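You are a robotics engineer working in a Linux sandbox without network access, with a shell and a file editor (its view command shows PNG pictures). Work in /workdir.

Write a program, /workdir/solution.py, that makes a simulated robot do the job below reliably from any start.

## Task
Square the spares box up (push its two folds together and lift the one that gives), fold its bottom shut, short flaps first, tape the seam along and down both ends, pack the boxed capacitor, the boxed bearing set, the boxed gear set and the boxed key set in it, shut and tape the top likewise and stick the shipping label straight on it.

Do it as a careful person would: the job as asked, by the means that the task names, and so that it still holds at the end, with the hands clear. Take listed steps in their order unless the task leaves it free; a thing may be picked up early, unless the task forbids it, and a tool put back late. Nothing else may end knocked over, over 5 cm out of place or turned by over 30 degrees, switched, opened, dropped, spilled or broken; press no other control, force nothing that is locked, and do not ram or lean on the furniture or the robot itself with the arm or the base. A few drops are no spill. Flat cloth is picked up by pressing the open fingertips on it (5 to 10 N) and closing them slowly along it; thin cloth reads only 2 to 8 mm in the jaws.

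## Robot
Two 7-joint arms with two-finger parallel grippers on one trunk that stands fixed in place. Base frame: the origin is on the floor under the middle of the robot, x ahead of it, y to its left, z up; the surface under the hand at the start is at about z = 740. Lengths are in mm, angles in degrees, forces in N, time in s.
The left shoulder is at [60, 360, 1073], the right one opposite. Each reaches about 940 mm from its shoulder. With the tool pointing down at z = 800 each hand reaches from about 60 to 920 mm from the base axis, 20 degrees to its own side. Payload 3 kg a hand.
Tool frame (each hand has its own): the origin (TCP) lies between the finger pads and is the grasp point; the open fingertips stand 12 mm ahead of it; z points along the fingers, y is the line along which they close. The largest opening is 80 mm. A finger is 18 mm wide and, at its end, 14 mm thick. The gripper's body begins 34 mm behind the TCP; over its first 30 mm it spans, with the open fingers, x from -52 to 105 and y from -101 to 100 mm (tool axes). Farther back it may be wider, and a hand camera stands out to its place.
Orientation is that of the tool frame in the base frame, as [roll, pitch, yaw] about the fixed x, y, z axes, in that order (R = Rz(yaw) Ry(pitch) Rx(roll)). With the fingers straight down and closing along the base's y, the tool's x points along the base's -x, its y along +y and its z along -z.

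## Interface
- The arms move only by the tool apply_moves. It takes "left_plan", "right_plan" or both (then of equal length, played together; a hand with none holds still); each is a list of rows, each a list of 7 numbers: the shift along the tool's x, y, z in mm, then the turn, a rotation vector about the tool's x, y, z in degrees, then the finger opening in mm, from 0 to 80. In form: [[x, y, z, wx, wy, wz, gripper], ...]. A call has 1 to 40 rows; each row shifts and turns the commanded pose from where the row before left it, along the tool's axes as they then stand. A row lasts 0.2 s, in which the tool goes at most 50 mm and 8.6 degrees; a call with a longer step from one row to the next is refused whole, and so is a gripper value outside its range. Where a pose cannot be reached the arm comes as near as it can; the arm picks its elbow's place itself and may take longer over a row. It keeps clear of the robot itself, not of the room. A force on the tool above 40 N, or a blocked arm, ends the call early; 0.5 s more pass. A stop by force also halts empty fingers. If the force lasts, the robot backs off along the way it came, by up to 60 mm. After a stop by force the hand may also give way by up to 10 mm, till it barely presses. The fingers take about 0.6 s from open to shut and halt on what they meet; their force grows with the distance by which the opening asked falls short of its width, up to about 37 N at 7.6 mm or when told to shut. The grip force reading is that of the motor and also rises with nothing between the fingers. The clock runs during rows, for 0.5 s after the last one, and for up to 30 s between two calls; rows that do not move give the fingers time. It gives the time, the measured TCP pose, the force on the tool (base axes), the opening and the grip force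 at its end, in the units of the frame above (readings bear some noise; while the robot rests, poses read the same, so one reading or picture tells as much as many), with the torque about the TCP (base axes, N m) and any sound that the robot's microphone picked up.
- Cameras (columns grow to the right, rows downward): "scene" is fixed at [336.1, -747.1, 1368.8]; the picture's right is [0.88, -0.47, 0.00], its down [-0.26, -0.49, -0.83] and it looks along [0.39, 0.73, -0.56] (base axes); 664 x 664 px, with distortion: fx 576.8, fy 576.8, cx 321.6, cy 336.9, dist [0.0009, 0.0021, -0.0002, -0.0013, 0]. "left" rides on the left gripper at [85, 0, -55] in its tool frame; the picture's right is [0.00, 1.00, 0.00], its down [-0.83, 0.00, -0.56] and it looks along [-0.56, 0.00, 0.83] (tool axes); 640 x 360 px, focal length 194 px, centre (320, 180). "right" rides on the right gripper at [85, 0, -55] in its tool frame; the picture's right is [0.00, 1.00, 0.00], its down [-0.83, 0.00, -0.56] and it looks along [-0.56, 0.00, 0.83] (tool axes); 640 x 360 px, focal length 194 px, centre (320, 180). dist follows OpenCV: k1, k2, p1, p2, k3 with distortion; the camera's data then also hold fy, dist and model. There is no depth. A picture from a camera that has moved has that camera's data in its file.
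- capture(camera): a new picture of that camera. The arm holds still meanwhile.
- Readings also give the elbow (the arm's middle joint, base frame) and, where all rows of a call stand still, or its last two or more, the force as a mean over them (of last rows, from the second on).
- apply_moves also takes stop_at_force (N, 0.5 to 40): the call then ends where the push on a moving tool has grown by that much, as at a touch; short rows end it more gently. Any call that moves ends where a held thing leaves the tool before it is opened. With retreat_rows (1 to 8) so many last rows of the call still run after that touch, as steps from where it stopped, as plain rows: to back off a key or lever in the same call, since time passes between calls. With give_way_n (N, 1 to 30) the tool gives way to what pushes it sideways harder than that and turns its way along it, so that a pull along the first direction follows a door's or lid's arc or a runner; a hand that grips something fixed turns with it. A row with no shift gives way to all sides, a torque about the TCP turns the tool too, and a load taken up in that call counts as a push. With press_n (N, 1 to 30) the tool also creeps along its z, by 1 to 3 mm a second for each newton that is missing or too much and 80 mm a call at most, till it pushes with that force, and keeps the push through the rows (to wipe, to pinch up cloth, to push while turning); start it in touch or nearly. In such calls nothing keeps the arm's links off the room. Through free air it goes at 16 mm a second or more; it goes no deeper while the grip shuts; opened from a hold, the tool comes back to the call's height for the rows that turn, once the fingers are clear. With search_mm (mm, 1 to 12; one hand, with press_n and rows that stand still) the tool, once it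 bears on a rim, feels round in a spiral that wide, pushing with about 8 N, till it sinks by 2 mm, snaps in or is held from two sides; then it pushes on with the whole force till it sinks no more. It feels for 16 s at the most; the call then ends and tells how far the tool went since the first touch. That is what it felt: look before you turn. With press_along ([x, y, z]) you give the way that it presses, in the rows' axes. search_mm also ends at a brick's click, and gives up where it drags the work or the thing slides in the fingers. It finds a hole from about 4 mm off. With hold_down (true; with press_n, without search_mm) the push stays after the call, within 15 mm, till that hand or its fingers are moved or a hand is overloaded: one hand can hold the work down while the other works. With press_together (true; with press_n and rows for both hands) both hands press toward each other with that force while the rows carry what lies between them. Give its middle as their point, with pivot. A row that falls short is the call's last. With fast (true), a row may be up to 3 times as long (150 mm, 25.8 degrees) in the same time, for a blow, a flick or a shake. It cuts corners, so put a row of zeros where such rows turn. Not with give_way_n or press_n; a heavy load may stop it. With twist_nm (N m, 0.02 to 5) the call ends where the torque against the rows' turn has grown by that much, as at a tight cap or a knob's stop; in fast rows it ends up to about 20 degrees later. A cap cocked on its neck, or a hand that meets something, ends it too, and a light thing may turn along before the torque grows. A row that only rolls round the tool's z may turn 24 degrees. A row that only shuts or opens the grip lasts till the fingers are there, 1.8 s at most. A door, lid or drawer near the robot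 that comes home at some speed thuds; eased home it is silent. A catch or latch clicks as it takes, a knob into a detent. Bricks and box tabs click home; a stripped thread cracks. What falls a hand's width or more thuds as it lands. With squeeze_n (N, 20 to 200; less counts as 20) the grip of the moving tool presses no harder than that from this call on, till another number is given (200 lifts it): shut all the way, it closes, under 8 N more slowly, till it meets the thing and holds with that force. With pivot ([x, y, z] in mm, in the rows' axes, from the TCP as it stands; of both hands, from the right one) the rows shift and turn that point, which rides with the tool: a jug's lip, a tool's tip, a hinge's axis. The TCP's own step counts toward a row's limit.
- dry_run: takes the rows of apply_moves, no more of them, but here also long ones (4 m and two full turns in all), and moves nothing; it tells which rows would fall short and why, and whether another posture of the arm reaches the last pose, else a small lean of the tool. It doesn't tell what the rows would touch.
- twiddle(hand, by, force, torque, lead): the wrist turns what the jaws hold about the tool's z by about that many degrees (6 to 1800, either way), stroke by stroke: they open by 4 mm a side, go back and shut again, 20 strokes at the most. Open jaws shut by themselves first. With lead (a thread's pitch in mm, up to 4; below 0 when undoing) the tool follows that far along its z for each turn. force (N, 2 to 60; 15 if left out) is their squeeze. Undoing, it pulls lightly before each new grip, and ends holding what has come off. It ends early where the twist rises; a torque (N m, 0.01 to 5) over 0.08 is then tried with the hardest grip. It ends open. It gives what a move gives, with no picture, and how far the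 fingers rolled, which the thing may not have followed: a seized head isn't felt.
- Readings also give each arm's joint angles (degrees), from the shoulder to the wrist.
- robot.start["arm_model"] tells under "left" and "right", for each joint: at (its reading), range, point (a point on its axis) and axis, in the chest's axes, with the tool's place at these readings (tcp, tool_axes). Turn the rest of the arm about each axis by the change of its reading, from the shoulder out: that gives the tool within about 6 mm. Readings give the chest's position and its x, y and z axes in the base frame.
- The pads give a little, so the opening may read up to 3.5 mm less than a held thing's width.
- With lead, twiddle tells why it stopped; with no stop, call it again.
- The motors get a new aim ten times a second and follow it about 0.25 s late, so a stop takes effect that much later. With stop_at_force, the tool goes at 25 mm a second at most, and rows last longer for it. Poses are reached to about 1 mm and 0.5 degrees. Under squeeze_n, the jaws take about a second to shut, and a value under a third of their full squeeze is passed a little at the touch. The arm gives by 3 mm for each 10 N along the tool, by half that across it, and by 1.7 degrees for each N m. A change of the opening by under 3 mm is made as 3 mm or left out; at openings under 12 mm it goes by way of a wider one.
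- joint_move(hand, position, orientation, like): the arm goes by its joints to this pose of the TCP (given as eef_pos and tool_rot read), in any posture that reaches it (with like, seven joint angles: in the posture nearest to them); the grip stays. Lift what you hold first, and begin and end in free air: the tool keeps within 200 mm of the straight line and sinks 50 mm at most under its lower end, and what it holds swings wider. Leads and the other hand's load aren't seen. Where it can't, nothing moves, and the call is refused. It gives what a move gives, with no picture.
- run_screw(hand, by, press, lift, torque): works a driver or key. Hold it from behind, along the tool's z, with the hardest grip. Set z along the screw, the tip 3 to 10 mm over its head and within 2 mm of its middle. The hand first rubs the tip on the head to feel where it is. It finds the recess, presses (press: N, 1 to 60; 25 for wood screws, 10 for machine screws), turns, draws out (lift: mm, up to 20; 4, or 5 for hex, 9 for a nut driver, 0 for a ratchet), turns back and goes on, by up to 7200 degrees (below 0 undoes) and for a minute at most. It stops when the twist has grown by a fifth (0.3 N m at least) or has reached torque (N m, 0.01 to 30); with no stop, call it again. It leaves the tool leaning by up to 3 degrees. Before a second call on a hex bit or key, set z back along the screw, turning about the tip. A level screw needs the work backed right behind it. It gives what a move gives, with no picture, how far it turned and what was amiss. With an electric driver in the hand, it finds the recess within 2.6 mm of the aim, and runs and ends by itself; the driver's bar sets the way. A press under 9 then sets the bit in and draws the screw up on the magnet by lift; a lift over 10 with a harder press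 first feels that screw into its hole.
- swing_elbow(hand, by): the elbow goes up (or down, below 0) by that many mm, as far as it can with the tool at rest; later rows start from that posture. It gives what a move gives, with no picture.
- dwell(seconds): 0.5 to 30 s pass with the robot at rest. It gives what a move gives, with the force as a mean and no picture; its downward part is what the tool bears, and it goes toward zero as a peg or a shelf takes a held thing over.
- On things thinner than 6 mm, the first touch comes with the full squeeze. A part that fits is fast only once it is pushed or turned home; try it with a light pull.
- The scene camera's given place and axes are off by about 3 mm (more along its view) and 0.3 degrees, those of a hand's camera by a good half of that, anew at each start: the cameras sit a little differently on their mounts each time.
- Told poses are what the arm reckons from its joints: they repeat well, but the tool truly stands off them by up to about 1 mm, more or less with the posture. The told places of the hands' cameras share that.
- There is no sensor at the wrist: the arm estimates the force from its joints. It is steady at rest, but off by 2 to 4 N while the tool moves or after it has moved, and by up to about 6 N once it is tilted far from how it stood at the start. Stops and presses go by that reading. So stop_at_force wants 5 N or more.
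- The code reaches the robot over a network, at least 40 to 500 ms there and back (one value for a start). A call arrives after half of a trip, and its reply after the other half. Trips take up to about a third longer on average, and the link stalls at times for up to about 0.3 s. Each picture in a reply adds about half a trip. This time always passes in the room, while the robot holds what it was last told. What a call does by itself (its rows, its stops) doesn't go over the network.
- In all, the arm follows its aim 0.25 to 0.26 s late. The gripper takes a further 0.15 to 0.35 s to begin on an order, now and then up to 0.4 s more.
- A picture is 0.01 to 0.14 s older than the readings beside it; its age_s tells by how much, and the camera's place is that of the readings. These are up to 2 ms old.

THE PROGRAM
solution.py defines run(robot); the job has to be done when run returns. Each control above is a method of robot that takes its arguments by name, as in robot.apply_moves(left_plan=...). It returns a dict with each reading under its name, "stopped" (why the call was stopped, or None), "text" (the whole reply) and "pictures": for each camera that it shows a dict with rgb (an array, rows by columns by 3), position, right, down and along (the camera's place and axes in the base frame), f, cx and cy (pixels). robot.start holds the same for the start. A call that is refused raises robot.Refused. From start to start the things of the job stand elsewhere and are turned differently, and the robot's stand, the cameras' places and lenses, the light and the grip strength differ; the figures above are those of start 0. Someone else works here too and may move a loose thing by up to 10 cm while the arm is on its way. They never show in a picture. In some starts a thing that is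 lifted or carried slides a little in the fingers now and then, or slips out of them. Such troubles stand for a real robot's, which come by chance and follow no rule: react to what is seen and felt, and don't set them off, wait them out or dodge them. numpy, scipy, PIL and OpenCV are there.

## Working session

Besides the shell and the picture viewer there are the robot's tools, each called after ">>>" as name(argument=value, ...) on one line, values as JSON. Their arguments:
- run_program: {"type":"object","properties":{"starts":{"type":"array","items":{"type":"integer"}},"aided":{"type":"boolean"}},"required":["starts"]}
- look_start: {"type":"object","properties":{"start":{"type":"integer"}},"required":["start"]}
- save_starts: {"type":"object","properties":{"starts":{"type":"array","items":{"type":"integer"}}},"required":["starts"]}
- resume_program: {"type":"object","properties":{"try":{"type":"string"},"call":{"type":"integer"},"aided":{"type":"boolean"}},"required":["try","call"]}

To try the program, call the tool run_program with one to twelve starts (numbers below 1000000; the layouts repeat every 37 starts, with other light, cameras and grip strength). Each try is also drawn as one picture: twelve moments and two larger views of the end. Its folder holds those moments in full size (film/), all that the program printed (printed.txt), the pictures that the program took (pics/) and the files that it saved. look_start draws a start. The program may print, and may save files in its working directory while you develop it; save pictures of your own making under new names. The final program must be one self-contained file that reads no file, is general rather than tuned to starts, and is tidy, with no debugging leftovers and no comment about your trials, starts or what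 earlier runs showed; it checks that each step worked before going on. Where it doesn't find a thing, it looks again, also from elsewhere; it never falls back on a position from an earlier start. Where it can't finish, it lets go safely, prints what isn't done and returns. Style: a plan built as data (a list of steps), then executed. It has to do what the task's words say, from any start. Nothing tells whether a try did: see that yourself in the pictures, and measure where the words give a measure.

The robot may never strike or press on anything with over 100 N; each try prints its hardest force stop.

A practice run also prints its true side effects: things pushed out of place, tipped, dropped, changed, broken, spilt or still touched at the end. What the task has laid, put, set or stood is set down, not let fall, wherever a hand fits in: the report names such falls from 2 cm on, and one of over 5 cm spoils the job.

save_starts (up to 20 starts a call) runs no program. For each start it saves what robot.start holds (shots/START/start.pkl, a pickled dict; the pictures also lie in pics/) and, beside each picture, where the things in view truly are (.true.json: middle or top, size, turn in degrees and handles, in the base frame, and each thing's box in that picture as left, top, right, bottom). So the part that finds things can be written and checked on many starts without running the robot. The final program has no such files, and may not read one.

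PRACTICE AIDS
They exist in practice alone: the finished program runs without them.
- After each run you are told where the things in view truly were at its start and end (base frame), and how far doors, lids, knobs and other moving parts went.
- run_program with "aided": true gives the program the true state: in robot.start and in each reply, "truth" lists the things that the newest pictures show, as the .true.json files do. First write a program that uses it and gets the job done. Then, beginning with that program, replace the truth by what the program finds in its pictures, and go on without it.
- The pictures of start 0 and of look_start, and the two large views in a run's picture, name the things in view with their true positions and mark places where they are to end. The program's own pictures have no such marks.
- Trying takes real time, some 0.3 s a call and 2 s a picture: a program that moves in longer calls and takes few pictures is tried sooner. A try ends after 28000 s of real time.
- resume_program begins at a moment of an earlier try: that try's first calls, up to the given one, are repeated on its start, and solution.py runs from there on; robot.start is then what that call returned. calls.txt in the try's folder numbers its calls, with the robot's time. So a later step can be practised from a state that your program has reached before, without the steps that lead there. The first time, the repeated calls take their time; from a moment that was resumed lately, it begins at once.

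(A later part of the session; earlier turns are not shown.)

```bash
cd /workdir; cat src/75_tape.py
```

```text
# ---------------------------------------------------------------------------- taping

def gun_grip(gun, lift=0.0, ahead=0.0, opening=None):
    return gun.at(GUN_GRIP[0] + ahead, GUN_GRIP[1], GUN_MID - 2 + lift), tool(-Z, -gun.u), opening


def resting_place(bench, gun):
    """Where the gun goes after use: where it lay, or just beside that if the hand needs the room for the label."""
    feeder = bench.places[FEEDER.name]
    along, across, _ = feeder.local(gun.at(*GUN_HUB))
    shift = np.clip(across + 95, 0, bench.gun_leeway) * (along > -280)
    bench.gun_leeway -= shift
    return Frame(*(gun.at() - shift * feeder.v)[:2], gun.yaw)


def take_gun(bench):
    """Grip the handle right behind the roll, where the gun's weight twists it least."""
    gun = bench.see(GUN, "right", lambda gun: [gun_grip(gun, 130, 20, 80), gun_grip(gun)])
    bench.gun_home = bench.gun_home or resting_place(bench, gun)
    bench.arms.go("right", gun_grip(gun, 55, -8, 56), step=25)
    bench.take("right", GUN.name, [gun_grip(gun, 0, -8), gun_grip(gun, 0, 1)],
               Load(GUN_HANDLE_WIDTH, gun_grip(bench.gun_home)), 200)


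def handle_pixels(arms):
    """How wide the held gun's handle looks; it grows as the handle rises toward the camera."""
    red = arms.look("right").red()[170] > 0.5
    return max(1, sum(np.minimum.accumulate(half).sum() for half in (red[320:], red[319::-1])))


def match_gun(views, near):
    """Place, tumble and quality of the gun that fits some views best, near a point."""
    starts = [Frame(*near[:2], yaw) for yaw in (0, 90, 180, 270)]
    evidence = [(view, view.red()) for view in views]
    place, quality = best(fit(evidence, GUN_RED, start, (130, 130), 45, 9) for start in starts)
    if quality > 0.55:
        return refine(evidence, lambda: GUN_RED, place)[0].moved(*GUN_HUB), ON_ITS_SIDE, quality
    evidence, found = [(view, view.gun()) for view in views], []
    tumbles = [Tumble(roll, pitch, 3) for roll, pitch in product((0, 90, 180, -90), (-10, 15, 45))]
    guesses = [(tumble, *fit(evidence, tumble.shape, start.moved(60), (110, 110), 45, 14))
               for tumble, start in product(tumbles, starts)]
    for tumble, place, _ in sorted(guesses, key=lambda guess: -guess[-1])[:6]:
        place, angles, quality = refine(evidence, lambda *angles: Tumble(*angles).shape, place, astuple(tumble), 7)
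        tumble = Tumble(*angles)
        found.append((place, tumble, quality * fit(evidence, tumble.shape, place, (0, 0), 0, 2)[1]))
    return best(found)


def find_fallen_gun(bench):
    """Search the table for the gun's red, and look at that from the two sides on which the box hides least of it."""
    def reds(view):
        return [blob for blob in blobs(view, view.red(), 50, 900)
                if -30 < blob[0] - bench.edge < 700 and -680 < blob[1] < 200 and not bench.box.holds(blob, 200, 130)]

    def hindrance(view, blob):
        sight = np.linspace(blob, view.points(view.pixels(blob), bench.mid + REACH_OF_FLAPS), 10)
        return sum(bench.box.holds(point, 260, 190) for point in sight)

    for x, y in LOOKOUTS:
        lookout = bench.views_from(x, y, 410)["right"]
        for blob in reds(lookout)[:1]:
            views = bench.views_of(Frame(*blob[:2], 0), 350)[::-1] + [lookout]
            views = sorted(views, key=partial(hindrance, blob=blob))[:2]
            place, tumble, quality = match_gun(views, (reds(views[0]) + [blob])[0])
            if quality > 0.2:
                bench.arms.park("left")
                return place, tumble
    raise Trouble("the tape gun is not to be seen")


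def drag_gun(bench, place, tumble):
    """Press the fallen gun's roll with shut fingers and draw it homeward, and off the box if it is near that."""
    arms, away = bench.arms, unit(place.at() - bench.box.at())
    roll, inward = place.place(tumble.place(np.vstack(GUN_ROLL))), unit((SHOULDER["right"] - place.at()) * (1, 1, 0))
    top = roll[roll[:, 2] > roll[:, 2].max() - 4]
    middle, rim = top.mean(axis=0), top[np.argmax(top @ inward)]
    press, clearance = bench.easiest("right", [(tips_at(middle, leaning(away, 15), away), 0)] + [
        (tips_at((middle + 2 * rim) / 3, leaning(inward, lean), -inward), 3) for lean in (25, 35, 45)])
    if clearance < -15:
        raise Trouble("the way to the tape gun is barred")
    arms.travel({"right": reachable("right", shifted(press, 40 * Z, 0))})
    arms.go("right", shifted(press, 20 * Z), shifted(press, -20 * Z), step=4, stop_at_force=10)
    way = unit(away * (place.distance(bench.box) < 300) + unit(bench.gun_home.at() - place.at()))
    arms.go("right", shifted(arms.aim["right"], -2 * Z), shifted(arms.aim["right"], 120 * way - 2 * Z), step=8)
    arms.go("right", shifted(arms.aim["right"], 40 * Z), step=15)


def right_gun(bench, place, tumble):
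    """Take the fallen gun by its handle and set it down at its place, a quarter turn nearer to its proper side."""
    nose, left, up = (turn(Z, place.yaw) @ tumble.axes).T
    along = -42 if up[2] > 0.8 else -62
    handle = place.place(tumble.place((along, GUN_GRIP[1], GUN_MID)))
    inward, options = unit((SHOULDER["right"] - handle) * (1, 1, 0)), []
    for lean in (0, 15, 30):
        fingers = leaning(inward, lean)
        axes = tool(fingers - nose * (fingers @ nose), -nose)
        options.append((raised((handle, axes, None), 16 + 42 * abs(axes[2, 1])), lean / 3))
    grip, clearance = bench.easiest("right", options)
    if clearance < -5 or span("right", grip[0], grip[1][:, 2]) > FAR + 15:
        return drag_gun(bench, place, tumble)
    quarter = round(np.degrees(np.arctan2(-grip[1][:, 2] @ left, -grip[1][:, 2] @ np.cross(nose, left))) / 90) % 4
    tilt, height = ((0, GUN_MID), (-38, 52), (78, 94), (38, 80))[quarter]
    home = bench.gun_home
    lay = home.at(along, GUN_GRIP[1], height), turn(home.u, tilt) @ tool(-Z, -home.u), None
    bench.arms.travel({"right": backed(grip, 70, 56)})
    bench.take("right", GUN.name, [grip], Load((GUN_HANDLE_WIDTH, GUN_HANDLE_HEIGHT)[quarter % 2], lay), 200)
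    bench.arms.go("right", reachable("right", shifted(grip, 120 * Z)), step=15)
    bench.carry_back("right")


def return_gun(bench):
    """If the gun has left the hand on its way, fetch it and lay it on its side again."""
    for _ in range(8):
        if not bench.gun_home:
            return
        place, tumble = find_fallen_gun(bench)
        gun = place.moved(-GUN_HUB[0], -GUN_HUB[1]).facing(bench.gun_home.yaw, 360)
        if tumble == ON_ITS_SIDE and gun.distance(bench.gun_home) < 30 and abs(gun.yaw - bench.gun_home.yaw) < 15:
            bench.places[GUN.name], bench.gun_home = gun, None
        else:
            right_gun(bench, place, tumble)
    if bench.gun_home:
        raise Trouble("the tape gun does not come to lie on its side")


def is_gun_back(bench):
    return bench.gun_home is None


class Strip:
    """One strip of tape: up the far end, along the seam and down the near end of the box.

    The right hand leads the gun's roller a little into the card, and the arm's give makes the pressure.
    The left hand holds the long flaps shut. A weak grip holds the gun flatter at the near end, where the push
    would else twist it out of the jaws.
    """

    END, TOP = HALF_LONG + CARD + ROLLER, LONG_HINGE + CARD + ROLLER
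    STEEP, SHALLOW = 100, 36
    LEVER = np.array([GUN_GRIP[0] - GUN_ROLLER[0], GUN_ROLLER[1] - GUN_GRIP[1], 0.0])

    def __init__(self, bench):
        self.arms, self.box, self.mid = bench.arms, bench.box.facing(0), bench.mid
        self.aside = self.box.at(60, -300, CLEAR), tool(self.box.v, -self.box.u), None
        self.lead, self.droop, self.flat = np.zeros(3), 0.0, self.SHALLOW - 16 * bench.weakness
        self.unloaded, self.started = None, False

    def roller(self, along, up, pitch):
        axes = tool(self.box.v, Z * sin(pitch) - self.box.u * cos(pitch))
        return self.box.at(along, 0, self.mid + up) + self.lead - axes @ self.LEVER, axes @ turn(Y, -self.droop), None

    def roll(self, *places, **options):
        self.arms.go("right", *[self.roller(*place) for place in places], **options)

    def hover(self, *places):
        """Move free of the card, and note what the arm feels there."""
        self.roll(*places, step=6, rest=2)
        self.unloaded = self.arms.force("right")

    def lay(self, places, normal, push, give):
        """Roll through places, leading the roller so deep that it pushes with a force (give is in mm per N).

        Where the handle begins to prise the jaws apart, the roller pushes as hard as the grip allows.
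        Tape is heard to come off the roll at every second place at least; where it is not, the push is raised.
        """
        arms, felt, silent = self.arms, 0.0, 1
        for place in places:
            silent += 1
            for _ in range(7 if felt < push / 2 else 2 if silent < 2 else 4):
                width = arms.width("right")
                self.roll(place, step=6, rest=3)
                if arms.heard("rip"):
                    self.started, silent = True, 0
                felt, prised = (arms.force("right") - self.unloaded) @ normal, arms.width("right") > width + 0.25
                firm = prised or felt > 0.78 * push
                push += 0.8 * (silent > 1 and firm and not prised)
                self.lead -= normal * np.clip((push - felt) * give, -4, 4)
                if firm and silent < 2:
                    break
            if (felt < 1.5 and not prised) or abs(self.lead @ normal) > 28:
                raise Trouble("the roller does not bear on the box")

    def astride(self, up, across=0.0, opening=None):
        return tips_at(self.box.at(-60, across, self.mid + LID + up), leaning(-self.box.u, 10), -self.box.u, opening)

    def beside(self, up, along=20.0, across=57.0):
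        return tips_at(self.box.at(along, across, self.mid + LID + up), leaning(self.box.v, 33), self.box.v, 70)

    def shut_flaps(self):
        self.arms.travel({"left": self.astride(110, opening=78), "right": parked("right")})
        self.arms.go("left", self.astride(28), step=15)
        self.arms.go("left", self.astride(14, opening=60), step=5)
        self.arms.go("left", self.astride(-3), step=3)

    def bring_gun(self):
        """Take the gun to the far end, and make up for what its nose has sunk in the jaws by then."""
        arms = self.arms
        level = handle_pixels(arms)
        arms.go("right", shifted(arms.aim["right"], 150 * Z), step=15)
        arms.go("right", self.aside, self.roller(150, 105, self.STEEP - 8), spin=6, step=30)
        self.droop = CAMERA_ELEVATION * (1 - level / handle_pixels(arms))
        if abs(self.droop) > 24:
            raise Trouble("the tape gun has turned in the hand")
        self.roll((150, 105, self.STEEP - 8), (143, 25, self.STEEP), spin=6, step=30)

    def far_end(self):
        self.hover((self.END + 10, 9, self.STEEP))
        self.lay([(self.END, up, self.STEEP) for up in steps(9, 46, 13)], self.box.u, 5.3, 1.0)
        self.hover((self.END + 4, 56, self.STEEP), (self.END + 4, self.TOP + 7, self.STEEP),
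                   (HALF_LONG + 3, self.TOP + 7, self.STEEP))
        if not self.started:
            raise Trouble("the tape does not take")

    def seam(self):
        def places(*alongs):
            return [(along, self.TOP, np.interp(along, [-95, 60], [self.SHALLOW, self.STEEP])) for along in alongs]

        self.lay(places(HALF_LONG + 3, 90, 65), Z, 8, 0.35)
        self.arms.go("left", self.astride(30), self.astride(40, 120), self.beside(40, 0, 100), self.beside(15), step=25)
        self.arms.go("left", self.beside(-3), step=4, rest=2)
        self.lead = Z * self.lead[2]
        self.lay(places(*steps(45, -106, 20)), Z, 7, 0.4)

    def near_end(self):
        self.roll((-106, self.TOP + 8, self.SHALLOW), (-self.END - 12, self.TOP + 8, self.SHALLOW), step=6)
        self.lead += 4 * Z
        self.hover((-self.END - 12, self.TOP, self.flat), (-self.END - 12, 45, self.flat))
        self.lay([(-self.END, up, self.flat) for up in steps(45, 13, 12)], -self.box.u, 5.3, 1.0)

    def cut(self):
        """Draw the gun away and tip it, so that the tape parts on its blade."""
        self.roll((-self.END - 12, 13, self.flat), step=5)
        self.lead *= 0
        self.roll((-150, 25, 45), (-155, 70, 48), step=20)

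    def withdraw(self):
        arms = self.arms
        position, axes, _ = arms.aim["right"]
        low = self.mid + 140 - self.box.local(position + axes @ self.LEVER)[2]
        arms.go("right", shifted(arms.aim["right"], max(0, low) * Z), step=25)
        arms.go("left", shifted(arms.aim["left"], 45 * Z), self.beside(120, 0, 200), step=30)
        arms.go("right", self.aside, spin=6, step=35)


def tape_seam(bench):
    if bench.gun_home:
        return_gun(bench)
        bench.see_box()
    settle_box(bench)
    strip = Strip(bench)
    strip.shut_flaps()
    take_gun(bench)
    try:
        for stage in (strip.bring_gun, strip.far_end, strip.seam, strip.near_end, strip.cut):
            stage()
    finally:
        strip.withdraw()
    bench.put_back("right")
    bench.places[GUN.name], bench.gun_home = bench.gun_home, None


def is_taped(bench):
    """Tape shows on both sides of the seam, all along it and well down both ends."""
    arms, lid = bench.arms, bench.mid + LID
    bench.see_box(short=(90,), right=(55, 90), left=(55, 90))
    box = bench.box.facing(0)
    for hand, other in (HANDS, HANDS[::-1]):
        end = -SIDE[hand] * (HALF_LONG + CARD)
        arms.park(other)
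        view, = arms.peer({hand: (box.at(1.3 * end, SIDE[hand] * 15, lid + 115), tool(-Z, end * box.u), 80)})
        line = [(along, lid) for along in steps(0, 0.95 * end, 10)] + [(end, lid - down) for down in steps(10, 40, 5)]
        warmth = view.read(view.warmth, box.place([
            [(along, across, up) for across in (-10, 10, -48, 48)] for along, up in line]))
        if not np.nanmin(warmth[:, :2].mean(axis=1)) > np.nanmedian(warmth[:, 2:]) + 0.22:
            return False
    arms.park(hand)
    return True
```

```bash
cd /workdir; cat src/10_head.py src/20_shapes.py
```

```text
"""Set up a folding box, pack four boxed parts in it, tape it shut and label it.

The job is the list PLAN at the end of this file. Every step looks before it acts, checks its
result and is tried again if the check fails. Lengths are in mm, angles in degrees.
"""
from contextlib import suppress
from dataclasses import astuple, dataclass, replace
from functools import partial
from itertools import product

import cv2
import numpy as np
from scipy.ndimage import map_coordinates
from scipy.optimize import least_squares
from scipy.spatial.transform import Rotation

X, Y, Z = np.eye(3)
HANDS = ("left", "right")
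SIDE = {"left": 1, "right": -1}
TABLE = 740.0
TIP = 12.0                      # the fingertips stand this far ahead of the TCP
CLEAR = 320.0                   # at this height above the table a hand passes over everything
NEAR, FAR = 230.0, 690.0        # a wrist works with ease between these distances from its shoulder
SHOULDER = {hand: np.array([60.0, 360.0 * SIDE[hand], 1073.0]) for hand in HANDS}
PARK = {"left": np.array([470.0, 340.0, 1100.0]), "right": np.array([470.0, -440.0, 1100.0])}
LOOKOUTS = ((470, -50), (600, -130), (600, 100), (400, 0))

# The hand as balls: their middles in the tool frame, and their radii.
HAND = np.array([(0, -42, 0, 12), (0, 42, 0, 12), (0, -82, -54, 22), (0, 82, -54, 22), (0, -82, -88, 22), (0, 82, -88, 22),
                 (88, 0, -62, 19), (-37, 0, -60, 18), (0, 0, -140, 46), (0, 0, -200, 50)])
FOREARM = 55.0
CAMERA_ELEVATION = 33.0         # seen from the TCP, the hand's camera stands this far above the tool's x

# The box: half sizes to the inner faces, and heights above the middle of its walls.
HALF_LONG, HALF_WIDE, CARD = 110.0, 75.0, 3.5
LONG_HINGE, SHORT_HINGE, FLAP = 50.5, 47.0, 77.0
LID = 52.5                      # outer face of shut flaps
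REACH_OF_FLAPS = LONG_HINGE + FLAP
HALF_FLAT = HALF_LONG + HALF_WIDE

# The tape gun, lying on its side: along it from its middle, and to its left.
GUN_GRIP, GUN_ROLLER, GUN_HUB = (-30.0, -18.0), (142.0, -52.0), (36.0, 9.0)
GUN_HANDLE_WIDTH, GUN_HANDLE_HEIGHT, GUN_MID, ROLLER = 22.0, 28.0, 30.0, 12.5

LABEL_LONG, LABEL_WIDE, LABEL_HEIGHT = 114.0, 76.0, 75.0
LABEL_ACROSS = -32.0            # the label goes on the front flap, as the leaflet shows
BOARD_SIZE = (200.0, 220.0, 12.0)
PACKING_YAW = -30.0

# Colours as log(red / green) and log(blue / green), with the grey of the hand at zero.
COLOUR = {
    "grey": (0.0, 0.0), "table": (-0.13, -0.02), "card": (0.17, -0.27), "tape": (0.42, -0.78),
    "red": (0.9, -0.1), "blue": (-0.42, 0.45), "green": (-0.54, -0.42), "orange": (0.62, -0.74),
    "slate": (-0.08, 0.14),
}


@dataclass(frozen=True)
class Part:
    """A boxed part, and the quarter of the box's floor that it goes to."""
    name: str
    colour: str
    size: tuple
    along: int
    across: int


PARTS = (
    Part("capacitor", "blue", (62, 42, 30), 1, 1),
    Part("bearing set", "green", (52, 40, 28), 1, -1),
    Part("gear set", "orange", (66, 48, 34), -1, 1),
    Part("key set", "red", (58, 36, 26), -1, -1),
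)


class Trouble(Exception):
    """A step did not go as it should."""


class Refusal(Trouble):
    """The robot would not make a move."""


class Loss(Trouble):
    """The jaws have lost touch with what was between them."""


# ---------------------------------------------------------------------------- geometry

def sin(degrees):
    return np.sin(np.radians(degrees))


def cos(degrees):
    return np.cos(np.radians(degrees))


def unit(vector):
    return vector / np.linalg.norm(vector, axis=-1, keepdims=True)


def wrap(degrees, period=360.0):
    return (degrees + period / 2) % period - period / 2


def ramp(value, low, high):
    return np.clip((value - low) / (high - low), 0.0, 1.0)


def best(findings):
    """Of some tuples that end in a quality, the one with the highest."""
    return max(findings, key=lambda finding: finding[-1])


def turn(axis, degrees):
    return Rotation.from_rotvec(unit(axis) * degrees, degrees=True).as_matrix()


def steps(start, end, size):
    """Even values from start to end, at most size apart."""
    return np.linspace(start, end, int(abs(end - start) / size) + 2)


def tool(fingers, camera):
    """Tool axes with the fingers along one direction and the camera toward the other."""
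    z = unit(fingers)
    x = unit(camera - z * (camera @ z))
    return np.column_stack([x, np.cross(z, x), z])


def leaning(toward, degrees):
    """Direction of the fingers of an upright hand whose wrist leans toward one side."""
    return -Z * cos(degrees) - toward * sin(degrees)


def tips_at(point, fingers, camera, opening=None):
    """The waypoint that puts the fingertips at a point."""
    axes = tool(fingers, camera)
    return point - TIP * axes[:, 2], axes, opening


def shifted(waypoint, by=0.0, opening=None):
    return waypoint[0] + by, waypoint[1], opening


def backed(waypoint, by, opening=None):
    """A waypoint, drawn back along the fingers."""
    return shifted(waypoint, -by * waypoint[1][:, 2], opening)


def raised(waypoint, height):
    """A waypoint, lifted to a height above the table if it is lower."""
    return shifted(waypoint, Z * max(0.0, TABLE + height - waypoint[0][2]), waypoint[2])


def parked(hand):
    return PARK[hand], tool(-Z, SIDE[hand] * Y), None


@dataclass(frozen=True)
class Frame:
    """A place on the table with a heading; u points along it and v to its left."""
    x: float
    y: float
    yaw: float

    @property
    def u(self):
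        return np.array([cos(self.yaw), sin(self.yaw), 0.0])

    @property
    def v(self):
        return np.cross(Z, self.u)

    def at(self, along=0.0, across=0.0, up=0.0):
        return np.array([self.x, self.y, TABLE + up]) + self.u * along + self.v * across

    def place(self, points):
        return self.at() + np.asarray(points, float) @ np.array([self.u, self.v, Z])

    def local(self, points):
        return (points - self.at()) @ np.array([self.u, self.v, Z]).T

    def moved(self, along=0.0, across=0.0, by=0.0):
        x, y, _ = self.at(along, across)
        return Frame(x, y, self.yaw + by)

    def facing(self, yaw, period=180.0):
        """The same place, with the equivalent heading that is nearest to yaw."""
        return replace(self, yaw=yaw + wrap(self.yaw - yaw, period))

    def toward(self, other, share):
        a, b = np.array([self.x, self.y, self.yaw]), np.array([other.x, other.y, other.yaw])
        return Frame(*(a + (b - a) * share))

    def holds(self, points, length, width):
        """Whether points lie over an oblong about this place."""
        return bool(np.all(np.abs(self.local(points)[..., :2]) < (length / 2, width / 2)))

    def distance(self, other):
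        return np.hypot(self.x - other.x, self.y - other.y)


# ---------------------------------------------------------------------------- shapes
# A shape is a list of convex polygons in a Frame's axes, with heights above the table.

def rectangle(length, width, height, along=0.0, across=0.0):
    corners = np.array([(-1, -1), (1, -1), (1, 1), (-1, 1)]) * (length / 2, width / 2)
    return np.column_stack([corners + (along, across), np.full(4, height)])


def border(length, width, along=0.0, across=0.0):
    """Points all round an oblong on the table."""
    corners = rectangle(length, width, 0, along, across)
    return np.linspace(corners, np.roll(corners, 1, axis=0), 12).reshape(-1, 3)


def disc(centre, radius, height):
    angles = np.arange(0, 360, 20)
    return np.column_stack([centre[0] + radius * cos(angles), centre[1] + radius * sin(angles),
                            np.full(len(angles), height)])


def prism(foot, height):
    top = foot + Z * height
    return [foot, top] + [np.array([foot[i - 1], foot[i], top[i], top[i - 1]]) for i in range(len(foot))]


def cuboid(length, width, low, high, along=0.0, across=0.0):
    return prism(rectangle(length, width, low, along, across), high - low)


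@dataclass(frozen=True)
class Form:
    """The angle between the box's walls, and how far its upper flaps are folded in.

    right is the long flap at -v, and left that at +v.
    """
    corner: float = 90.0
    short: float = 0.0
    right: float = 0.0
    left: float = 0.0


def tube(form, lower):
    """The box about its own middle, with z along its folds and its lower flaps at an angle."""
    long = X * (2 * HALF_LONG + CARD)
    short = (X * cos(form.corner) + Y * sin(form.corner)) * (2 * HALF_WIDE + CARD)
    folds = [(a * long + b * short) / 2 for a, b in ((-1, -1), (1, -1), (1, 1), (-1, 1))]
    shape = []
    for i, upper in enumerate((form.short, form.right, form.short, form.left)):
        along = unit(folds[i] - folds[i - 1])
        inward, hinge = np.cross(Z, along), LONG_HINGE if i % 2 else SHORT_HINGE
        a, b = (fold - inward * CARD / 2 for fold in (folds[i - 1] - along, folds[i] + along))
        shape.append(np.array([a - Z * hinge, b - Z * hinge, b + Z * hinge, a + Z * hinge]))
        a, b = a + along * CARD, b - along * CARD
        for end, angle in ((Z, upper), (-Z, lower)):
            flap = (end * cos(angle) + inward * sin(angle)) * (FLAP - 1)
            shape.append(np.array([a, b, b + flap, a + flap]) + end * hinge)
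    return shape


@dataclass(frozen=True)
class Stance:
    """How the opened box rests: its roll about u, and the angle of the flaps that are not watched."""
    roll: float
    lower: float

    def mid(self, form):
        """Height of the middle of its walls."""
        if self.roll:
            return (HALF_WIDE + CARD / 2) * sin(form.corner) + CARD / 2
        return LID if self.lower else REACH_OF_FLAPS - 1.5

    def shape(self, form):
        return [polygon @ turn(X, self.roll).T + Z * self.mid(form) for polygon in tube(form, self.lower)]


class Screened(list):
    """A shape whose last polygon is of another colour, and hides the rest from those who face it."""

    def hides_from(self, eye):
        a, b, c = self[-1][:3]
        return np.cross(b - a, c - b) @ (eye - a) > 0


@dataclass(frozen=True)
class Tumble:
    """How the tape gun lies after a fall: rolled about its handle, pitched, and lifted by what it lies on."""
    roll: float
    pitch: float
    lift: float

    @property
    def axes(self):
        return turn(Y, self.pitch) @ turn(X, self.roll)

    def place(self, points):
        """Where points of the gun come to lie, about the place under the middle of its roll."""
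        turned, body = (np.subtract(some, (*GUN_HUB, GUN_MID)) @ self.axes.T for some in (points, GUN_CORNERS))
        return turned + Z * (abs(self.lift) - body[:, 2].min())

    @property
    def shape(self):
        corners = self.place(np.vstack([GUN_CORNERS, GUN_PLATE]))
        return Screened(np.split(corners, np.cumsum([len(polygon) for polygon in GUN_BODY])))


LYING, BOTTOM_UP, UPRIGHT = Stance(90, 0), Stance(0, 0), Stance(0, 90)
FLAT_BOX = cuboid(370, 2 * REACH_OF_FLAPS, 1, 9)
BOARD = cuboid(*BOARD_SIZE[:2], 0, BOARD_SIZE[2])
LABEL = [rectangle(LABEL_LONG, LABEL_WIDE, LABEL_HEIGHT)]
FEEDER_BODY = cuboid(145, 120, 0, LABEL_HEIGHT, 15)
GUN_HANDLE = cuboid(129, 20, 16, 44, -88, -17.5)
GUN_RED = GUN_HANDLE + [disc(GUN_HUB, 36.3, 54.5)]
GUN_ROLL = prism(disc(GUN_HUB, 54, 6), 48)
GUN_PLATE = np.array([(-42, 20, 2), (68, 23, 2), (146, -40, 2), (140, -52, 2), (-42, -30, 2)])
GUN_BODY = GUN_HANDLE + GUN_ROLL
GUN_CORNERS = np.vstack(GUN_BODY)
ON_ITS_SIDE = Tumble(0, 0, 6)
```

```bash
cd /workdir; cat src/40_arms.py src/50_scene.py
```

```text
# ---------------------------------------------------------------------------- moving
# A waypoint is (TCP position, tool axes, finger opening or None to keep it).

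def angle_between(axes, other):
    return np.degrees(Rotation.from_matrix(axes.T @ other).magnitude())


def pieces(start, goal, step, spin):
    """Into how many pieces the way between two waypoints falls, at most step mm and spin degrees each."""
    return int(max(np.linalg.norm(goal[0] - start[0]) / step, angle_between(start[1], goal[1]) / spin) - 1e-6) + 1


def span(hand, position, fingers):
    """How far the wrist is from the shoulder, for a place of the TCP and a direction of the fingers."""
    offset = position - SHOULDER[hand]
    ahead = offset @ fingers
    return np.hypot(np.linalg.norm(offset - ahead * fingers) - 88, ahead - 207)


def reachable(hand, waypoint):
    """A waypoint, shifted toward the shoulder or away from it into easy reach."""
    position, axes, opening = waypoint
    outward = unit((position - 207 * axes[:, 2] - SHOULDER[hand]) * (1, 1, 0))
    for _ in range(3):
        length = span(hand, position, axes[:, 2])
        position = position + outward * (np.clip(length, NEAR, FAR) - length)
    return position, axes, opening


class ArmModel:
    """Kinematics of one arm, to choose postures that leave room in every joint."""

    EASY, LEEWAY = np.array([10, 10, 5, 120, 0, 65, -45]), np.array([80, 60, 60, 80, 120, 100, 200])
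    USUAL = [(10, 10, 5, 120, 0, 65, roll) for roll in (20, -70, -160, 100)]
    UNUSUAL = [(10 - out, 30, out, 120, wrist, 30, roll)
               for out, wrist, roll in product((-40, 0, 40), (-120, 0, 120), (-150, -40, 70))]

    def __init__(self, start, hand):
        model, chest = start["arm_model"][hand], np.array(start["chest position"])
        self.zero, (self.low, self.high) = np.array(model["at"]), np.array(model["range"]).T
        self.points, self.axes = model["point"] + chest, unit(np.array(model["axis"]))
        self.tcp, self.tool = model["tcp"] + chest, np.array(model["tool_axes"]).T

    def forward(self, joints):
        """Tool position and axes, their Jacobian, and the places of the joints."""
        turns = Rotation.from_rotvec(self.axes * (joints - self.zero)[:, None], degrees=True).as_matrix()
        rotation, shift, points, axes = np.eye(3), np.zeros(3), [], []
        for point, axis, own in zip(self.points, self.axes, turns):
            points.append(rotation @ point + shift)
            axes.append(rotation @ axis)
            shift, rotation = shift + rotation @ (point - own @ point), rotation @ own
        tcp = rotation @ self.tcp + shift
        return tcp, rotation @ self.tool, np.hstack([np.cross(axes, tcp - points) / 300, axes]).T, points

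    def solve(self, waypoint, joints, easing=20):
        """Joint angles for a waypoint near the given ones, and by how much they miss it.

        For some rounds, the joints also ease away from their ends.
        """
        for count in range(easing + 10):
            tcp, axes, jacobian, _ = self.forward(joints)
            miss = np.r_[(waypoint[0] - tcp) / 300, Rotation.from_matrix(waypoint[1] @ axes.T).as_rotvec()]
            inverse = jacobian.T @ np.linalg.inv(jacobian @ jacobian.T + 1e-4 * np.eye(6))
            relief = -0.1 * ((2 * joints - self.low - self.high) / (self.high - self.low)) ** 7 * (count < easing)
            change = inverse @ miss + relief - inverse @ jacobian @ relief
            size = np.abs(change).max()
            joints = np.clip(joints + np.degrees(change) * min(1, 0.3 / (size + 1e-9)), self.low, self.high)
            if size < 2e-3:
                break
        return joints, 300 * np.linalg.norm(miss)

    def follow(self, joints, path):
        """Go through a path with the least motion of the joints, as the robot does.

        Returns the last joint angles, and how much the arm had to strain and how awkward it was on average.
        """
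        places = list(path[:1])
        for start, goal in zip(path, path[1:]):
            twist = Rotation.from_matrix(start[1].T @ goal[1]).as_rotvec()
            places += [(start[0] + (goal[0] - start[0]) * share, start[1] @ Rotation.from_rotvec(twist * share).as_matrix())
                       for share in np.linspace(0, 1, pieces(start, goal, 45, 8) + 1)[1:]]
        strain, awkwardness = 0.0, 0.0
        for place in places:
            before, (joints, miss) = joints, self.solve(place, joints, 1)
            room = min((joints - self.low).min(), (self.high - joints).min(), joints[3] - 30)
            _, _, jacobian, points = self.forward(joints)
            from_trunk = np.linalg.norm(np.linspace(*points[3:5], 5)[:, :2], axis=1).min()
            excesses = (10 * (miss - 1), (12 - room) / 2, (np.abs(joints - before).max() - 20) / 4, (190 - from_trunk) / 5,
                        50 * (0.15 - np.linalg.svd(jacobian, compute_uv=False)[-1]))
            strain = max(strain, np.maximum(excesses, 0).sum())
            awkwardness += np.sum(((joints - self.EASY) / self.LEEWAY) ** 2) / len(places)
            if strain > 500:
                break
        return joints, strain, awkwardness

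    def effort(self, joints, way, work):
        """How hard it is to go along a way from some joint angles, and then through the waypoints of the work."""
        joints, strain, _ = self.follow(joints, way)
        return strain if strain > 500 else strain + sum(self.follow(joints, work)[1:])

    def posture(self, way, work, enough=3.0):
        """The joint angles with which to begin a way, so that it and the work take least effort; and that effort."""
        found = []
        for seeds in (self.USUAL, self.UNUSUAL):
            for seed in seeds:
                joints, miss = self.solve(way[0], np.array(seed, float))
                if all(np.abs(joints - other).max() > 15 for other, _ in found):
                    found.append((joints, self.effort(joints, way, work) if miss < 2 else 1000 + miss))
            if any(effort < enough for _, effort in found):
                break
        return min(found, key=lambda option: option[1])


class Arms:
    """Both arms: their readings, their cameras and moves through waypoints."""

    def __init__(self, robot):
        self.robot, self.reply = robot, robot.start
        self.models = {hand: ArmModel(robot.start, hand) for hand in HANDS}
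        self.grey = {hand: hand_grey(robot.start["pictures"][hand]) for hand in HANDS}
        self.aim = {hand: (*self.pose(hand), 80.0) for hand in HANDS}
        self.headroom = CLEAR

    def pose(self, hand):
        axes = Rotation.from_euler("xyz", self.reply[f"{hand}_tool_rot"], degrees=True).as_matrix()
        return np.array(self.reply[f"{hand}_eef_pos"], float), axes

    def force(self, hand):
        return np.array(self.reply[f"{hand}_ft_force"], float)

    def width(self, hand):
        return self.reply[f"{hand}_width"]

    def joints(self, hand):
        return np.array(self.reply[f"{hand}_joint angles"], float)

    def heard(self, sound):
        return sound in str(self.reply.get("heard"))

    def look(self, hand):
        return View(self.robot.capture(camera=hand)["pictures"][hand], self.grey[hand], self.width(hand))

    def wait(self, seconds):
        self.reply = self.robot.dwell(seconds=seconds)

    def rows(self, paths, step, spin):
        """Rows that take the hands through paths of equal length, and the last waypoints."""
        now, rows = {hand: self.aim[hand] for hand in paths}, {hand: [] for hand in paths}
        for goals in zip(*paths.values()):
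            count = max(pieces(now[hand], goal, step, spin) for hand, goal in zip(paths, goals))
            for hand, goal in zip(paths, goals):
                position, axes, opening = now[hand]
                opening = opening if goal[2] is None else float(goal[2])
                twist = Rotation.from_matrix(axes.T @ goal[1]).as_rotvec(degrees=True) / count
                for _ in range(count):
                    rows[hand].append([*(axes.T @ (goal[0] - position) / count).tolist(), *twist.tolist(), opening])
                    axes = axes @ Rotation.from_rotvec(twist, degrees=True).as_matrix()
                now[hand] = (goal[0], goal[1], opening)
        return rows, now

    def move(self, paths, step=45, spin=8, rest=0, **options):
        """Follow paths with at most step mm and spin degrees a row, then rest for some rows.

        With stop_at_force it tells whether something was touched; any other stop is trouble.
        """
        rows, ends = self.rows(paths, step, spin)
        for hand in rows:
            rows[hand] += [[0.0] * 6 + [ends[hand][2]]] * rest
        for first in range(0, len(rows[hand]), 40):
            plans = {f"{hand}_plan": rows[hand][first:first + 40] for hand in rows}
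            try:
                self.reply = self.robot.apply_moves(**plans, **options)
                stop, refusal = self.reply["stopped"], "out of reach" if "out of reach" in self.reply["text"] else None
            except self.robot.Refused as error:
                stop, refusal = None, error
            if stop or refusal:
                self.aim.update({hand: (*self.pose(hand), rows[hand][first][6]) for hand in paths})
                if stop and "force" in stop and "stop_at_force" in options:
                    return True
                kind = Refusal if not stop else Loss if "left the tool" in stop else Trouble
                raise kind(f"the {' and the '.join(paths)} hand stopped ({stop or refusal})")
        self.aim.update(ends)
        return False

    def go(self, hand, *waypoints, **options):
        return self.move({hand: waypoints}, **options)

    def both(self, path, **options):
        """Move each hand through the waypoints that a function gives for it."""
        return self.move({hand: path(hand) for hand in HANDS}, **options)

    def grip(self, hands, opening, **options):
        self.move({hand: [shifted(self.aim[hand], opening=opening)] for hand in hands}, rest=2, **options)

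    def over(self, hand, waypoint):
        return reachable(hand, raised(waypoint, self.headroom))

    def is_low(self, hand):
        return self.aim[hand][0][2] < TABLE + self.headroom - 3

    def rise(self, hands):
        paths = {hand: [self.over(hand, self.aim[hand])] for hand in hands if self.is_low(hand)}
        if paths:
            self.move(paths)

    def swing(self, hand, waypoint, like):
        position, axes, _ = waypoint
        try:
            self.reply = self.robot.joint_move(
                hand=hand, position=position.tolist(), like=like.tolist(),
                orientation=Rotation.from_matrix(axes).as_euler("xyz", degrees=True).tolist())
        except self.robot.Refused as refusal:
            raise Refusal(f"the {hand} arm cannot swing round ({refusal})") from None
        arrived = not self.reply["stopped"]
        self.aim[hand] = (*((position, axes) if arrived else self.pose(hand)), self.aim[hand][2])
        if not arrived:
            raise Trouble(f"the {hand} arm stopped ({self.reply['stopped']})")

    def cross(self, goals):
        self.move({hand: [self.over(hand, self.aim[hand]), self.over(hand, goal), goal] for hand, goal in goals.items()})
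        self.aim.update({hand: (self.pose(hand)[0], *self.aim[hand][1:]) for hand in goals})

    def travel(self, goals, ahead=lambda hand: []):
        """Take hands up, over everything on the table and down to their goals.

        An arm swings into another posture on the way if that suits the goal and the waypoints ahead of it better.
        Where the robot refuses the way, the hands go one by one by way of their parking places.
        """
        def plan(hand, via):
            return via, *self.models[hand].posture([via, self.over(hand, goals[hand]), goals[hand]], [goals[hand], *ahead(hand)])

        try:
            for hand, goal in goals.items():
                aim, about = self.aim[hand], angle_between(self.aim[hand][1], goal[1]) > 120
                direct = np.inf if about else self.models[hand].effort(
                    self.joints(hand), [aim, self.over(hand, aim), self.over(hand, goal), goal], [goal, *ahead(hand)])
                if direct > 2:
                    via, joints, effort = plan(hand, self.over(hand, shifted(goal, SIDE[hand] * 70 * Y)))
                    if effort + 1 < direct:
                        self.rise(goals)
                        self.swing(hand, via, joints)
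            self.cross(goals)
        except Refusal:
            for hand in goals:
                with suppress(Refusal):
                    self.go(hand, self.over(hand, self.aim[hand]), self.over(hand, (PARK[hand], *self.aim[hand][1:])))
            for hand, goal in goals.items():
                with suppress(Refusal):
                    self.swing(hand, *plan(hand, self.over(hand, (PARK[hand], *goal[1:])))[:2])
                self.cross({hand: goal})

    def travel_both(self, goal, **ahead):
        self.travel({hand: goal(hand) for hand in HANDS}, **ahead)

    def park(self, *hands):
        self.travel({hand: parked(hand) for hand in hands})

    def peer(self, goals, **ahead):
        """Pictures from some hands at their goals, or from as near to these as they come."""
        with suppress(Refusal):
            self.travel({hand: reachable(hand, goal) for hand, goal in goals.items()}, **ahead)
        return [self.look(hand) for hand in goals]


# ---------------------------------------------------------------------------- the workbench

@dataclass(frozen=True)
class Thing:
    """Something on the table: how it looks, and where and with which hands to search for it."""
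    name: str
    shape: list
    looks: object
    hands: tuple
    region: Frame
    reach: tuple
    swing: float
    footprint: tuple
    least: float


FLAT = Thing("flat box", FLAT_BOX, View.card, HANDS, Frame(630, -80, 0), (200, 300), 90, (370, 255), 0.5)
TRAY = Thing("picking board", BOARD, View.card, ("left",), Frame(670, 290, 0), (220, 220), 90, BOARD_SIZE[:2], 0.4)
GUN = Thing("tape gun", GUN_RED, View.red, ("right",), Frame(630, -450, 0), (200, 200), 60, (307, 130), 0.45)
FEEDER = Thing("label", LABEL, View.label, HANDS, Frame(840, -290, 0), (170, 210), 50, (150, 125, 15), 0.6)


@dataclass(frozen=True)
class Carton:
    """How a boxed part lies: its length, width and height so, and the height of what it lies on."""
    size: tuple
    foot: float

    @property
    def shape(self):
        return cuboid(*self.size[:2], self.foot, self.foot + self.size[2])


@dataclass(frozen=True)
class Load:
    """What a hand carries: how wide it is, and the waypoint at which it can be put back, if any."""
    width: float
    home: tuple = None


class Bench:
    """What is known about the table and the things on it."""

    def __init__(self, robot):
        self.arms = Arms(robot)
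        self.edge = None
        self.places = {}
        self.box, self.stance, self.form = None, LYING, Form(0)
        self.station, self.views = None, []
        self.gun_home, self.gun_leeway, self.weakness = None, 32.0, 0.0
        self.loads, self.neighbours, self.handled, self.stowed = {}, [], set(), set()

    @property
    def mid(self):
        return self.stance.mid(self.form)

    def holds(self, hand):
        return hand in self.loads and abs(self.arms.width(hand) + 1 - self.loads[hand].width) < 5

    def clearance(self, hand, waypoint, joints):
        """How far a hand at a waypoint and its forearm stay from the standing box and from the feeder."""
        forearm = np.linspace(*self.arms.models[hand].forward(joints)[3][3:5], 5)
        middles = np.vstack([waypoint[0] + HAND[:, :3] @ waypoint[1].T, forearm])
        gaps = []
        for frame, shape in ((self.box, self.stance.shape(self.form)), (self.places[FEEDER.name], FEEDER_BODY)):
            balls, corners = frame.local(middles), np.vstack(shape)
            beyond = np.maximum(np.maximum(balls - corners.max(axis=0), corners.min(axis=0) - balls), 0)
            gaps.append(np.linalg.norm(beyond, axis=1) - np.r_[HAND[:, 3], np.full(5, FOREARM)])
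        return np.min(gaps)

    def easiest(self, hand, options):
        """Of some (waypoint, cost), the waypoint that suits the arm and keeps clear best, and its clearance."""
        rated = []
        for waypoint, cost in options:
            joints, effort = self.arms.models[hand].posture([waypoint], [waypoint], np.inf)
            clearance = self.clearance(hand, waypoint, joints)
            rated.append((waypoint, clearance, -effort - 10 * max(0, effort - 4) - cost - max(0, 15 - clearance)))
        return best(rated)[:2]

    def take(self, hand, name, way, load, squeeze):
        """Lead the open hand through some waypoints and shut it on a thing."""
        if self.arms.go(hand, *way, step=5, stop_at_force=9):
            raise Trouble(f"the hand met the {name} instead of taking it")
        self.arms.grip([hand], 0, squeeze_n=squeeze)
        self.loads[hand] = load
        if not self.holds(hand):
            raise Trouble(f"the hand missed the {name}")

    def release(self, hand, gap):
        self.arms.grip([hand], min(80, self.loads[hand].width + gap), squeeze_n=200)
        del self.loads[hand]

    def put_back(self, hand):
        """Set what a hand carries down where it belongs, and draw the hand clear."""
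        arms, home = self.arms, self.loads[hand].home
        arms.go(hand, shifted(home, 150 * Z), spin=6, step=35)
        arms.go(hand, shifted(home, 25 * Z), step=20)
        arms.go(hand, shifted(home, -4 * Z), step=3, stop_at_force=8)
        self.release(hand, 30)
        arms.go(hand, backed(home, 70), step=20)

    def carry_back(self, hand):
        home = self.loads[hand].home
        self.arms.travel({hand: reachable(hand, raised(home, 400))}, ahead=lambda _: [home])
        self.put_back(hand)

    def views_from(self, x, y, height):
        """Pictures from both hands, with their cameras toward the robot."""
        goals = {hand: (np.array([x, y + SIDE[hand] * 240, TABLE + height]), tool(-Z, -X), 80) for hand in HANDS}
        return dict(zip(HANDS, self.arms.peer(goals)))

    def views_of(self, frame, height, hands=HANDS):
        """Pictures of a place from its left and from its right."""
        self.views = self.arms.peer({hand: (frame.at(up=height) + SIDE[hand] * 125 * Y - 25 * X, tool(-Z, SIDE[hand] * Y), 80)
                                     for hand in hands})
        return self.views

    def search(self, things):
        """Find things from high up, from one place after the other until all are seen."""
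        for x, y in LOOKOUTS:
            views = self.views_from(x, y, 410)
            self.edge = self.edge or np.mean([table_edge(view) for view in views.values()])
            for thing in list(things):
                evidence = [(views[hand], thing.looks(views[hand])) for hand in thing.hands]
                frame, quality = fit(evidence, thing.shape, thing.region, thing.reach, thing.swing, 12)
                if quality > thing.least:
                    self.places[thing.name] = frame
                    things = [other for other in things if other is not thing]
            if not things:
                return
        raise Trouble("not found: " + ", ".join(thing.name for thing in things))

    def see(self, thing, hand, path):
        """Look closely at a thing. For a place of it, path gives the waypoint to look from and those that follow."""
        for _ in range(4):
            guess = self.places[thing.name]
            first, *rest = path(guess)
            evidence = [(view, thing.looks(view)) for view in self.arms.peer({hand: first}, ahead=lambda _: rest)]
            frame, quality = fit(evidence, thing.shape, guess, (120, 120), 45, 8)
            if quality < thing.least:
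                self.search([thing])
                continue
            self.places[thing.name] = frame = refine(evidence, lambda: thing.shape, frame, spacing=5)[0]
            if frame.distance(guess) < 20 and abs(frame.yaw - guess.yaw) < 12:
                return frame
        raise Trouble(f"the {thing.name} is not to be seen")

    def find_part(self, view, part, least):
        """The carton and its place that fit a view best, or None. It may lie on any face, on or off the board."""
        evidence, (length, width, height) = [(view, view.carton(part.colour))], part.size
        board, found = self.places[TRAY.name], [(None, least)]
        for blob in blobs(view, view.tinted(part.colour), 35, 50)[:5]:
            if (span("left", blob, -Z) > 860 or self.box.holds(blob, 2 * HALF_LONG + 40, 2 * HALF_WIDE + 20)
                    or self.places[GUN.name].holds(blob, *GUN.footprint)):
                continue
            foot = BOARD_SIZE[2] * board.holds(blob, BOARD_SIZE[0] + 20, BOARD_SIZE[1] + 20)
            for size, yaw in product((part.size, (length, height, width), (width, height, length)), (0, 90)):
                carton = Carton(size, foot)
                place, sharpness = fit(evidence, carton.shape, Frame(*blob[:2], yaw), (40, 40), 45, 7)
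                place, _, quality = refine(evidence, lambda: carton.shape, place, spacing=4)
                found.append(((carton, place), sharpness * quality * (1 if size == part.size else 0.85)))
        return best(found)[0]

    def see_part(self, part, stance):
        """Search for a boxed part, then look at it and its neighbours from the waypoint that stance gives for it.

        One that is nowhere on the table may have slipped into the box.
        """
        board, others = self.places[TRAY.name], [other for other in PARTS if other not in self.stowed | {part}]
        self.stowed.discard(part)
        for x, y, height in ((board.x - 60, board.y, 190), (board.x - 90, board.y, 340), (470, 230, 380), (520, -20, 380)):
            goal, guess = (np.array([x, y, TABLE + height]), tool(-Z, -X), 80), None
            for _ in range(4):
                view, = self.arms.peer({"left": goal})
                found = self.find_part(view, part, 0.36 if guess else 0.15)
                if not found:
                    break
                self.neighbours = [neighbour for neighbour in (self.find_part(view, other, 0.25) for other in others)
                                   if neighbour and neighbour[1].distance(found[1]) > 25]
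                if guess and found[1].distance(guess) < 25:
                    return found
                goal, guess = stance(*found), found[1]
        self.stowed.add(part)
        raise Trouble(f"the {part.name} is not to be seen")

    def room(self, points):
        """How far some points stay from the neighbours of the part that was seen last, as seen from above."""
        return min((np.linalg.norm(np.maximum(2 * np.abs(place.local(point)[:2]) - carton.size[:2], 0)) / 2
                    for point in points for carton, place in self.neighbours), default=np.inf)

    def see_flat_box(self):
        """Look at the flat box; u comes to point from the fold that lies on the table to the other."""
        for _ in range(3):
            guess = self.places[FLAT.name]
            views = self.views_of(guess, CLEAR)
            evidence = [(view, view.card()) for view in views]
            box, quality = fit(evidence, FLAT_BOX, guess, (130, 130), 90, 14)
            if quality < FLAT.least:
                self.search([FLAT])
                continue
            box = refine(evidence, lambda: FLAT_BOX, box)[0]
            self.places[FLAT.name] = self.box = box.moved(by=180 * (slot_side(views, box) < 0))
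            if box.distance(guess) < 50:
                return self.box
        raise Trouble("the flat box is not to be seen")

    def see_box(self, hands=HANDS, stance=None, **angles):
        """Look at the opened box.

        The keywords give the angles to try for what has changed in its form, and a new stance that it may be in.
        """
        forms = [replace(Form() if stance else self.form, **dict(zip(angles, values))) for values in product(*angles.values())]
        states = [(stance or self.stance, form) for form in forms] + [(self.stance, self.form)] * bool(stance)
        for _ in range(3):
            guess = self.box
            evidence = [(view, view.card()) for view in self.views_of(guess, 370, hands)]
            for search in ((24, 9, 6), (130, 90, 14)):
                *state, quality = best(match(evidence, *state, guess, *search) for state in states)
                if quality > 0.55:
                    break
            else:
                break
            self.box, self.stance, self.form = state
            if self.box.distance(guess) < 50:
                return self.form
        raise Trouble("the box is not where, or not as, it should be")

    def watch_box(self, hand):
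        """See with one hand whether the box is still where it was, and park that hand."""
        box, form = self.box, self.form
        self.see_box([hand])
        self.form = form
        if self.box.distance(box) < 9 and abs(self.box.yaw - box.yaw) < 4:
            self.box = box
        self.arms.park(hand)

    def roomiest(self, x, yaws, oblongs, work, keep_free=(), turns=(0,)):
        """A place for the box, if possible at x and the first of some yaws, with room and within easy reach.

        oblongs (length, width) about the box have to be free, also while it passes through some turns.
        work lists (hand, place of the TCP, direction of the fingers) about it.
        """
        things = np.vstack([self.places[thing.name].place(border(*thing.footprint)) for thing in (TRAY, GUN, FEEDER)])
        obstacles = np.vstack([things, *keep_free])
        halves = np.array(oblongs)[:, None] / 2

        def merit(frame):
            rooms = np.min([(np.abs(frame.moved(by=angle).local(obstacles)[:, :2]) - halves).max(axis=2).min(axis=0)
                            for angle in turns], axis=0)
            room, collision = rooms.min(), -min(rooms[:len(things)].min(), 0)
            overhang = self.edge - frame.place(rectangle(2 * HALF_LONG, 2 * HALF_WIDE, 0))[:, 0].min()
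            strain = 0.0
            for hand, place, fingers in work:
                position, fingers = frame.place(place), unit(frame.place(fingers) - frame.at())
                length, from_trunk = span(hand, position, fingers), np.linalg.norm((position - 207 * fingers)[:2])
                strain += max(length - FAR, NEAR - length, 0) + max(190 - from_trunk, 0) + 0.01 * length
            return (0.4 * min(room, 45) + 3 * min(room - 8, 0) - 3 * collision - strain
                    - 0.5 * max(overhang + 12, 0) - 0.1 * abs(frame.x - x) - 0.3 * abs(frame.yaw - yaws[0]))

        xs = max(self.edge + 65, 500) + np.arange(0, 170, 15)
        return max((Frame(*values) for values in product(xs, range(-270, 170, 15), yaws)), key=merit)

    def flat_spot(self, box):
        """Where the flat box can be pushed open and stood up, turned toward that as far as it can be at one go."""
        yaw = box.yaw + np.clip(-90 - box.yaw, -80, 80)
        work = [("left", (-47, -170, 150), (0, 4, -1)), ("left", (-92, 77, 250), -Z)] if yaw == -90 else [("left", Z, -Z)]
        return self.roomiest(590, [yaw], [(380, 255), (440, 100)], work, turns=steps(box.yaw - yaw, 0, 15))

    def spot(self, lengthwise):
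        """Where the standing box has room for the work on it, lengthwise or crosswise to the robot."""
        if not lengthwise:
            return self.roomiest(560, [-90], [(300, 200), (420, 60)], [("left", (-92, 77, 250), -Z), ("right", (92, -77, 250), -Z)])
        mid, weak, yaws = self.mid, self.weakness, [0, -5, -10, -15]
        work = [("right", (207, 0, mid + 195), Y), ("right", (-262 - 24 * weak, 0, mid + 190 - 50 * weak), Y),
                ("left", (20, 57, mid + 60), (0, -2, -3)), ("left", (0, 48, mid + 150), -Z)]
        if self.stance == BOTTOM_UP:
            return self.roomiest(600, yaws, [(290, 170), (150, 400)], work)
        peeling = self.places[FEEDER.name].place(border(180, 145, -140, 42))
        return self.roomiest(600, yaws, [(250, 190), (420, 60)], work + [("left", (48, -22, 120), (0, -2, -3))], [peeling])

    def packing_spot(self, stray):
        gripping = [self.places[TRAY.name].place(border(BOARD_SIZE[0] + 100, BOARD_SIZE[1] + 100))]
        if stray:
            gripping += [stray.place(disc((0, 0), radius, 0)) for radius in (60, 170)]
        return self.roomiest(560, [PACKING_YAW], [(227, 170)], [("left", (17, -16, 55), (-1, 0, -4))], gripping)


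def survey(bench):
    bench.search([FLAT, TRAY, GUN, FEEDER])


def is_surveyed(bench):
    return all(thing.name in bench.places for thing in (FLAT, TRAY, GUN, FEEDER))
```

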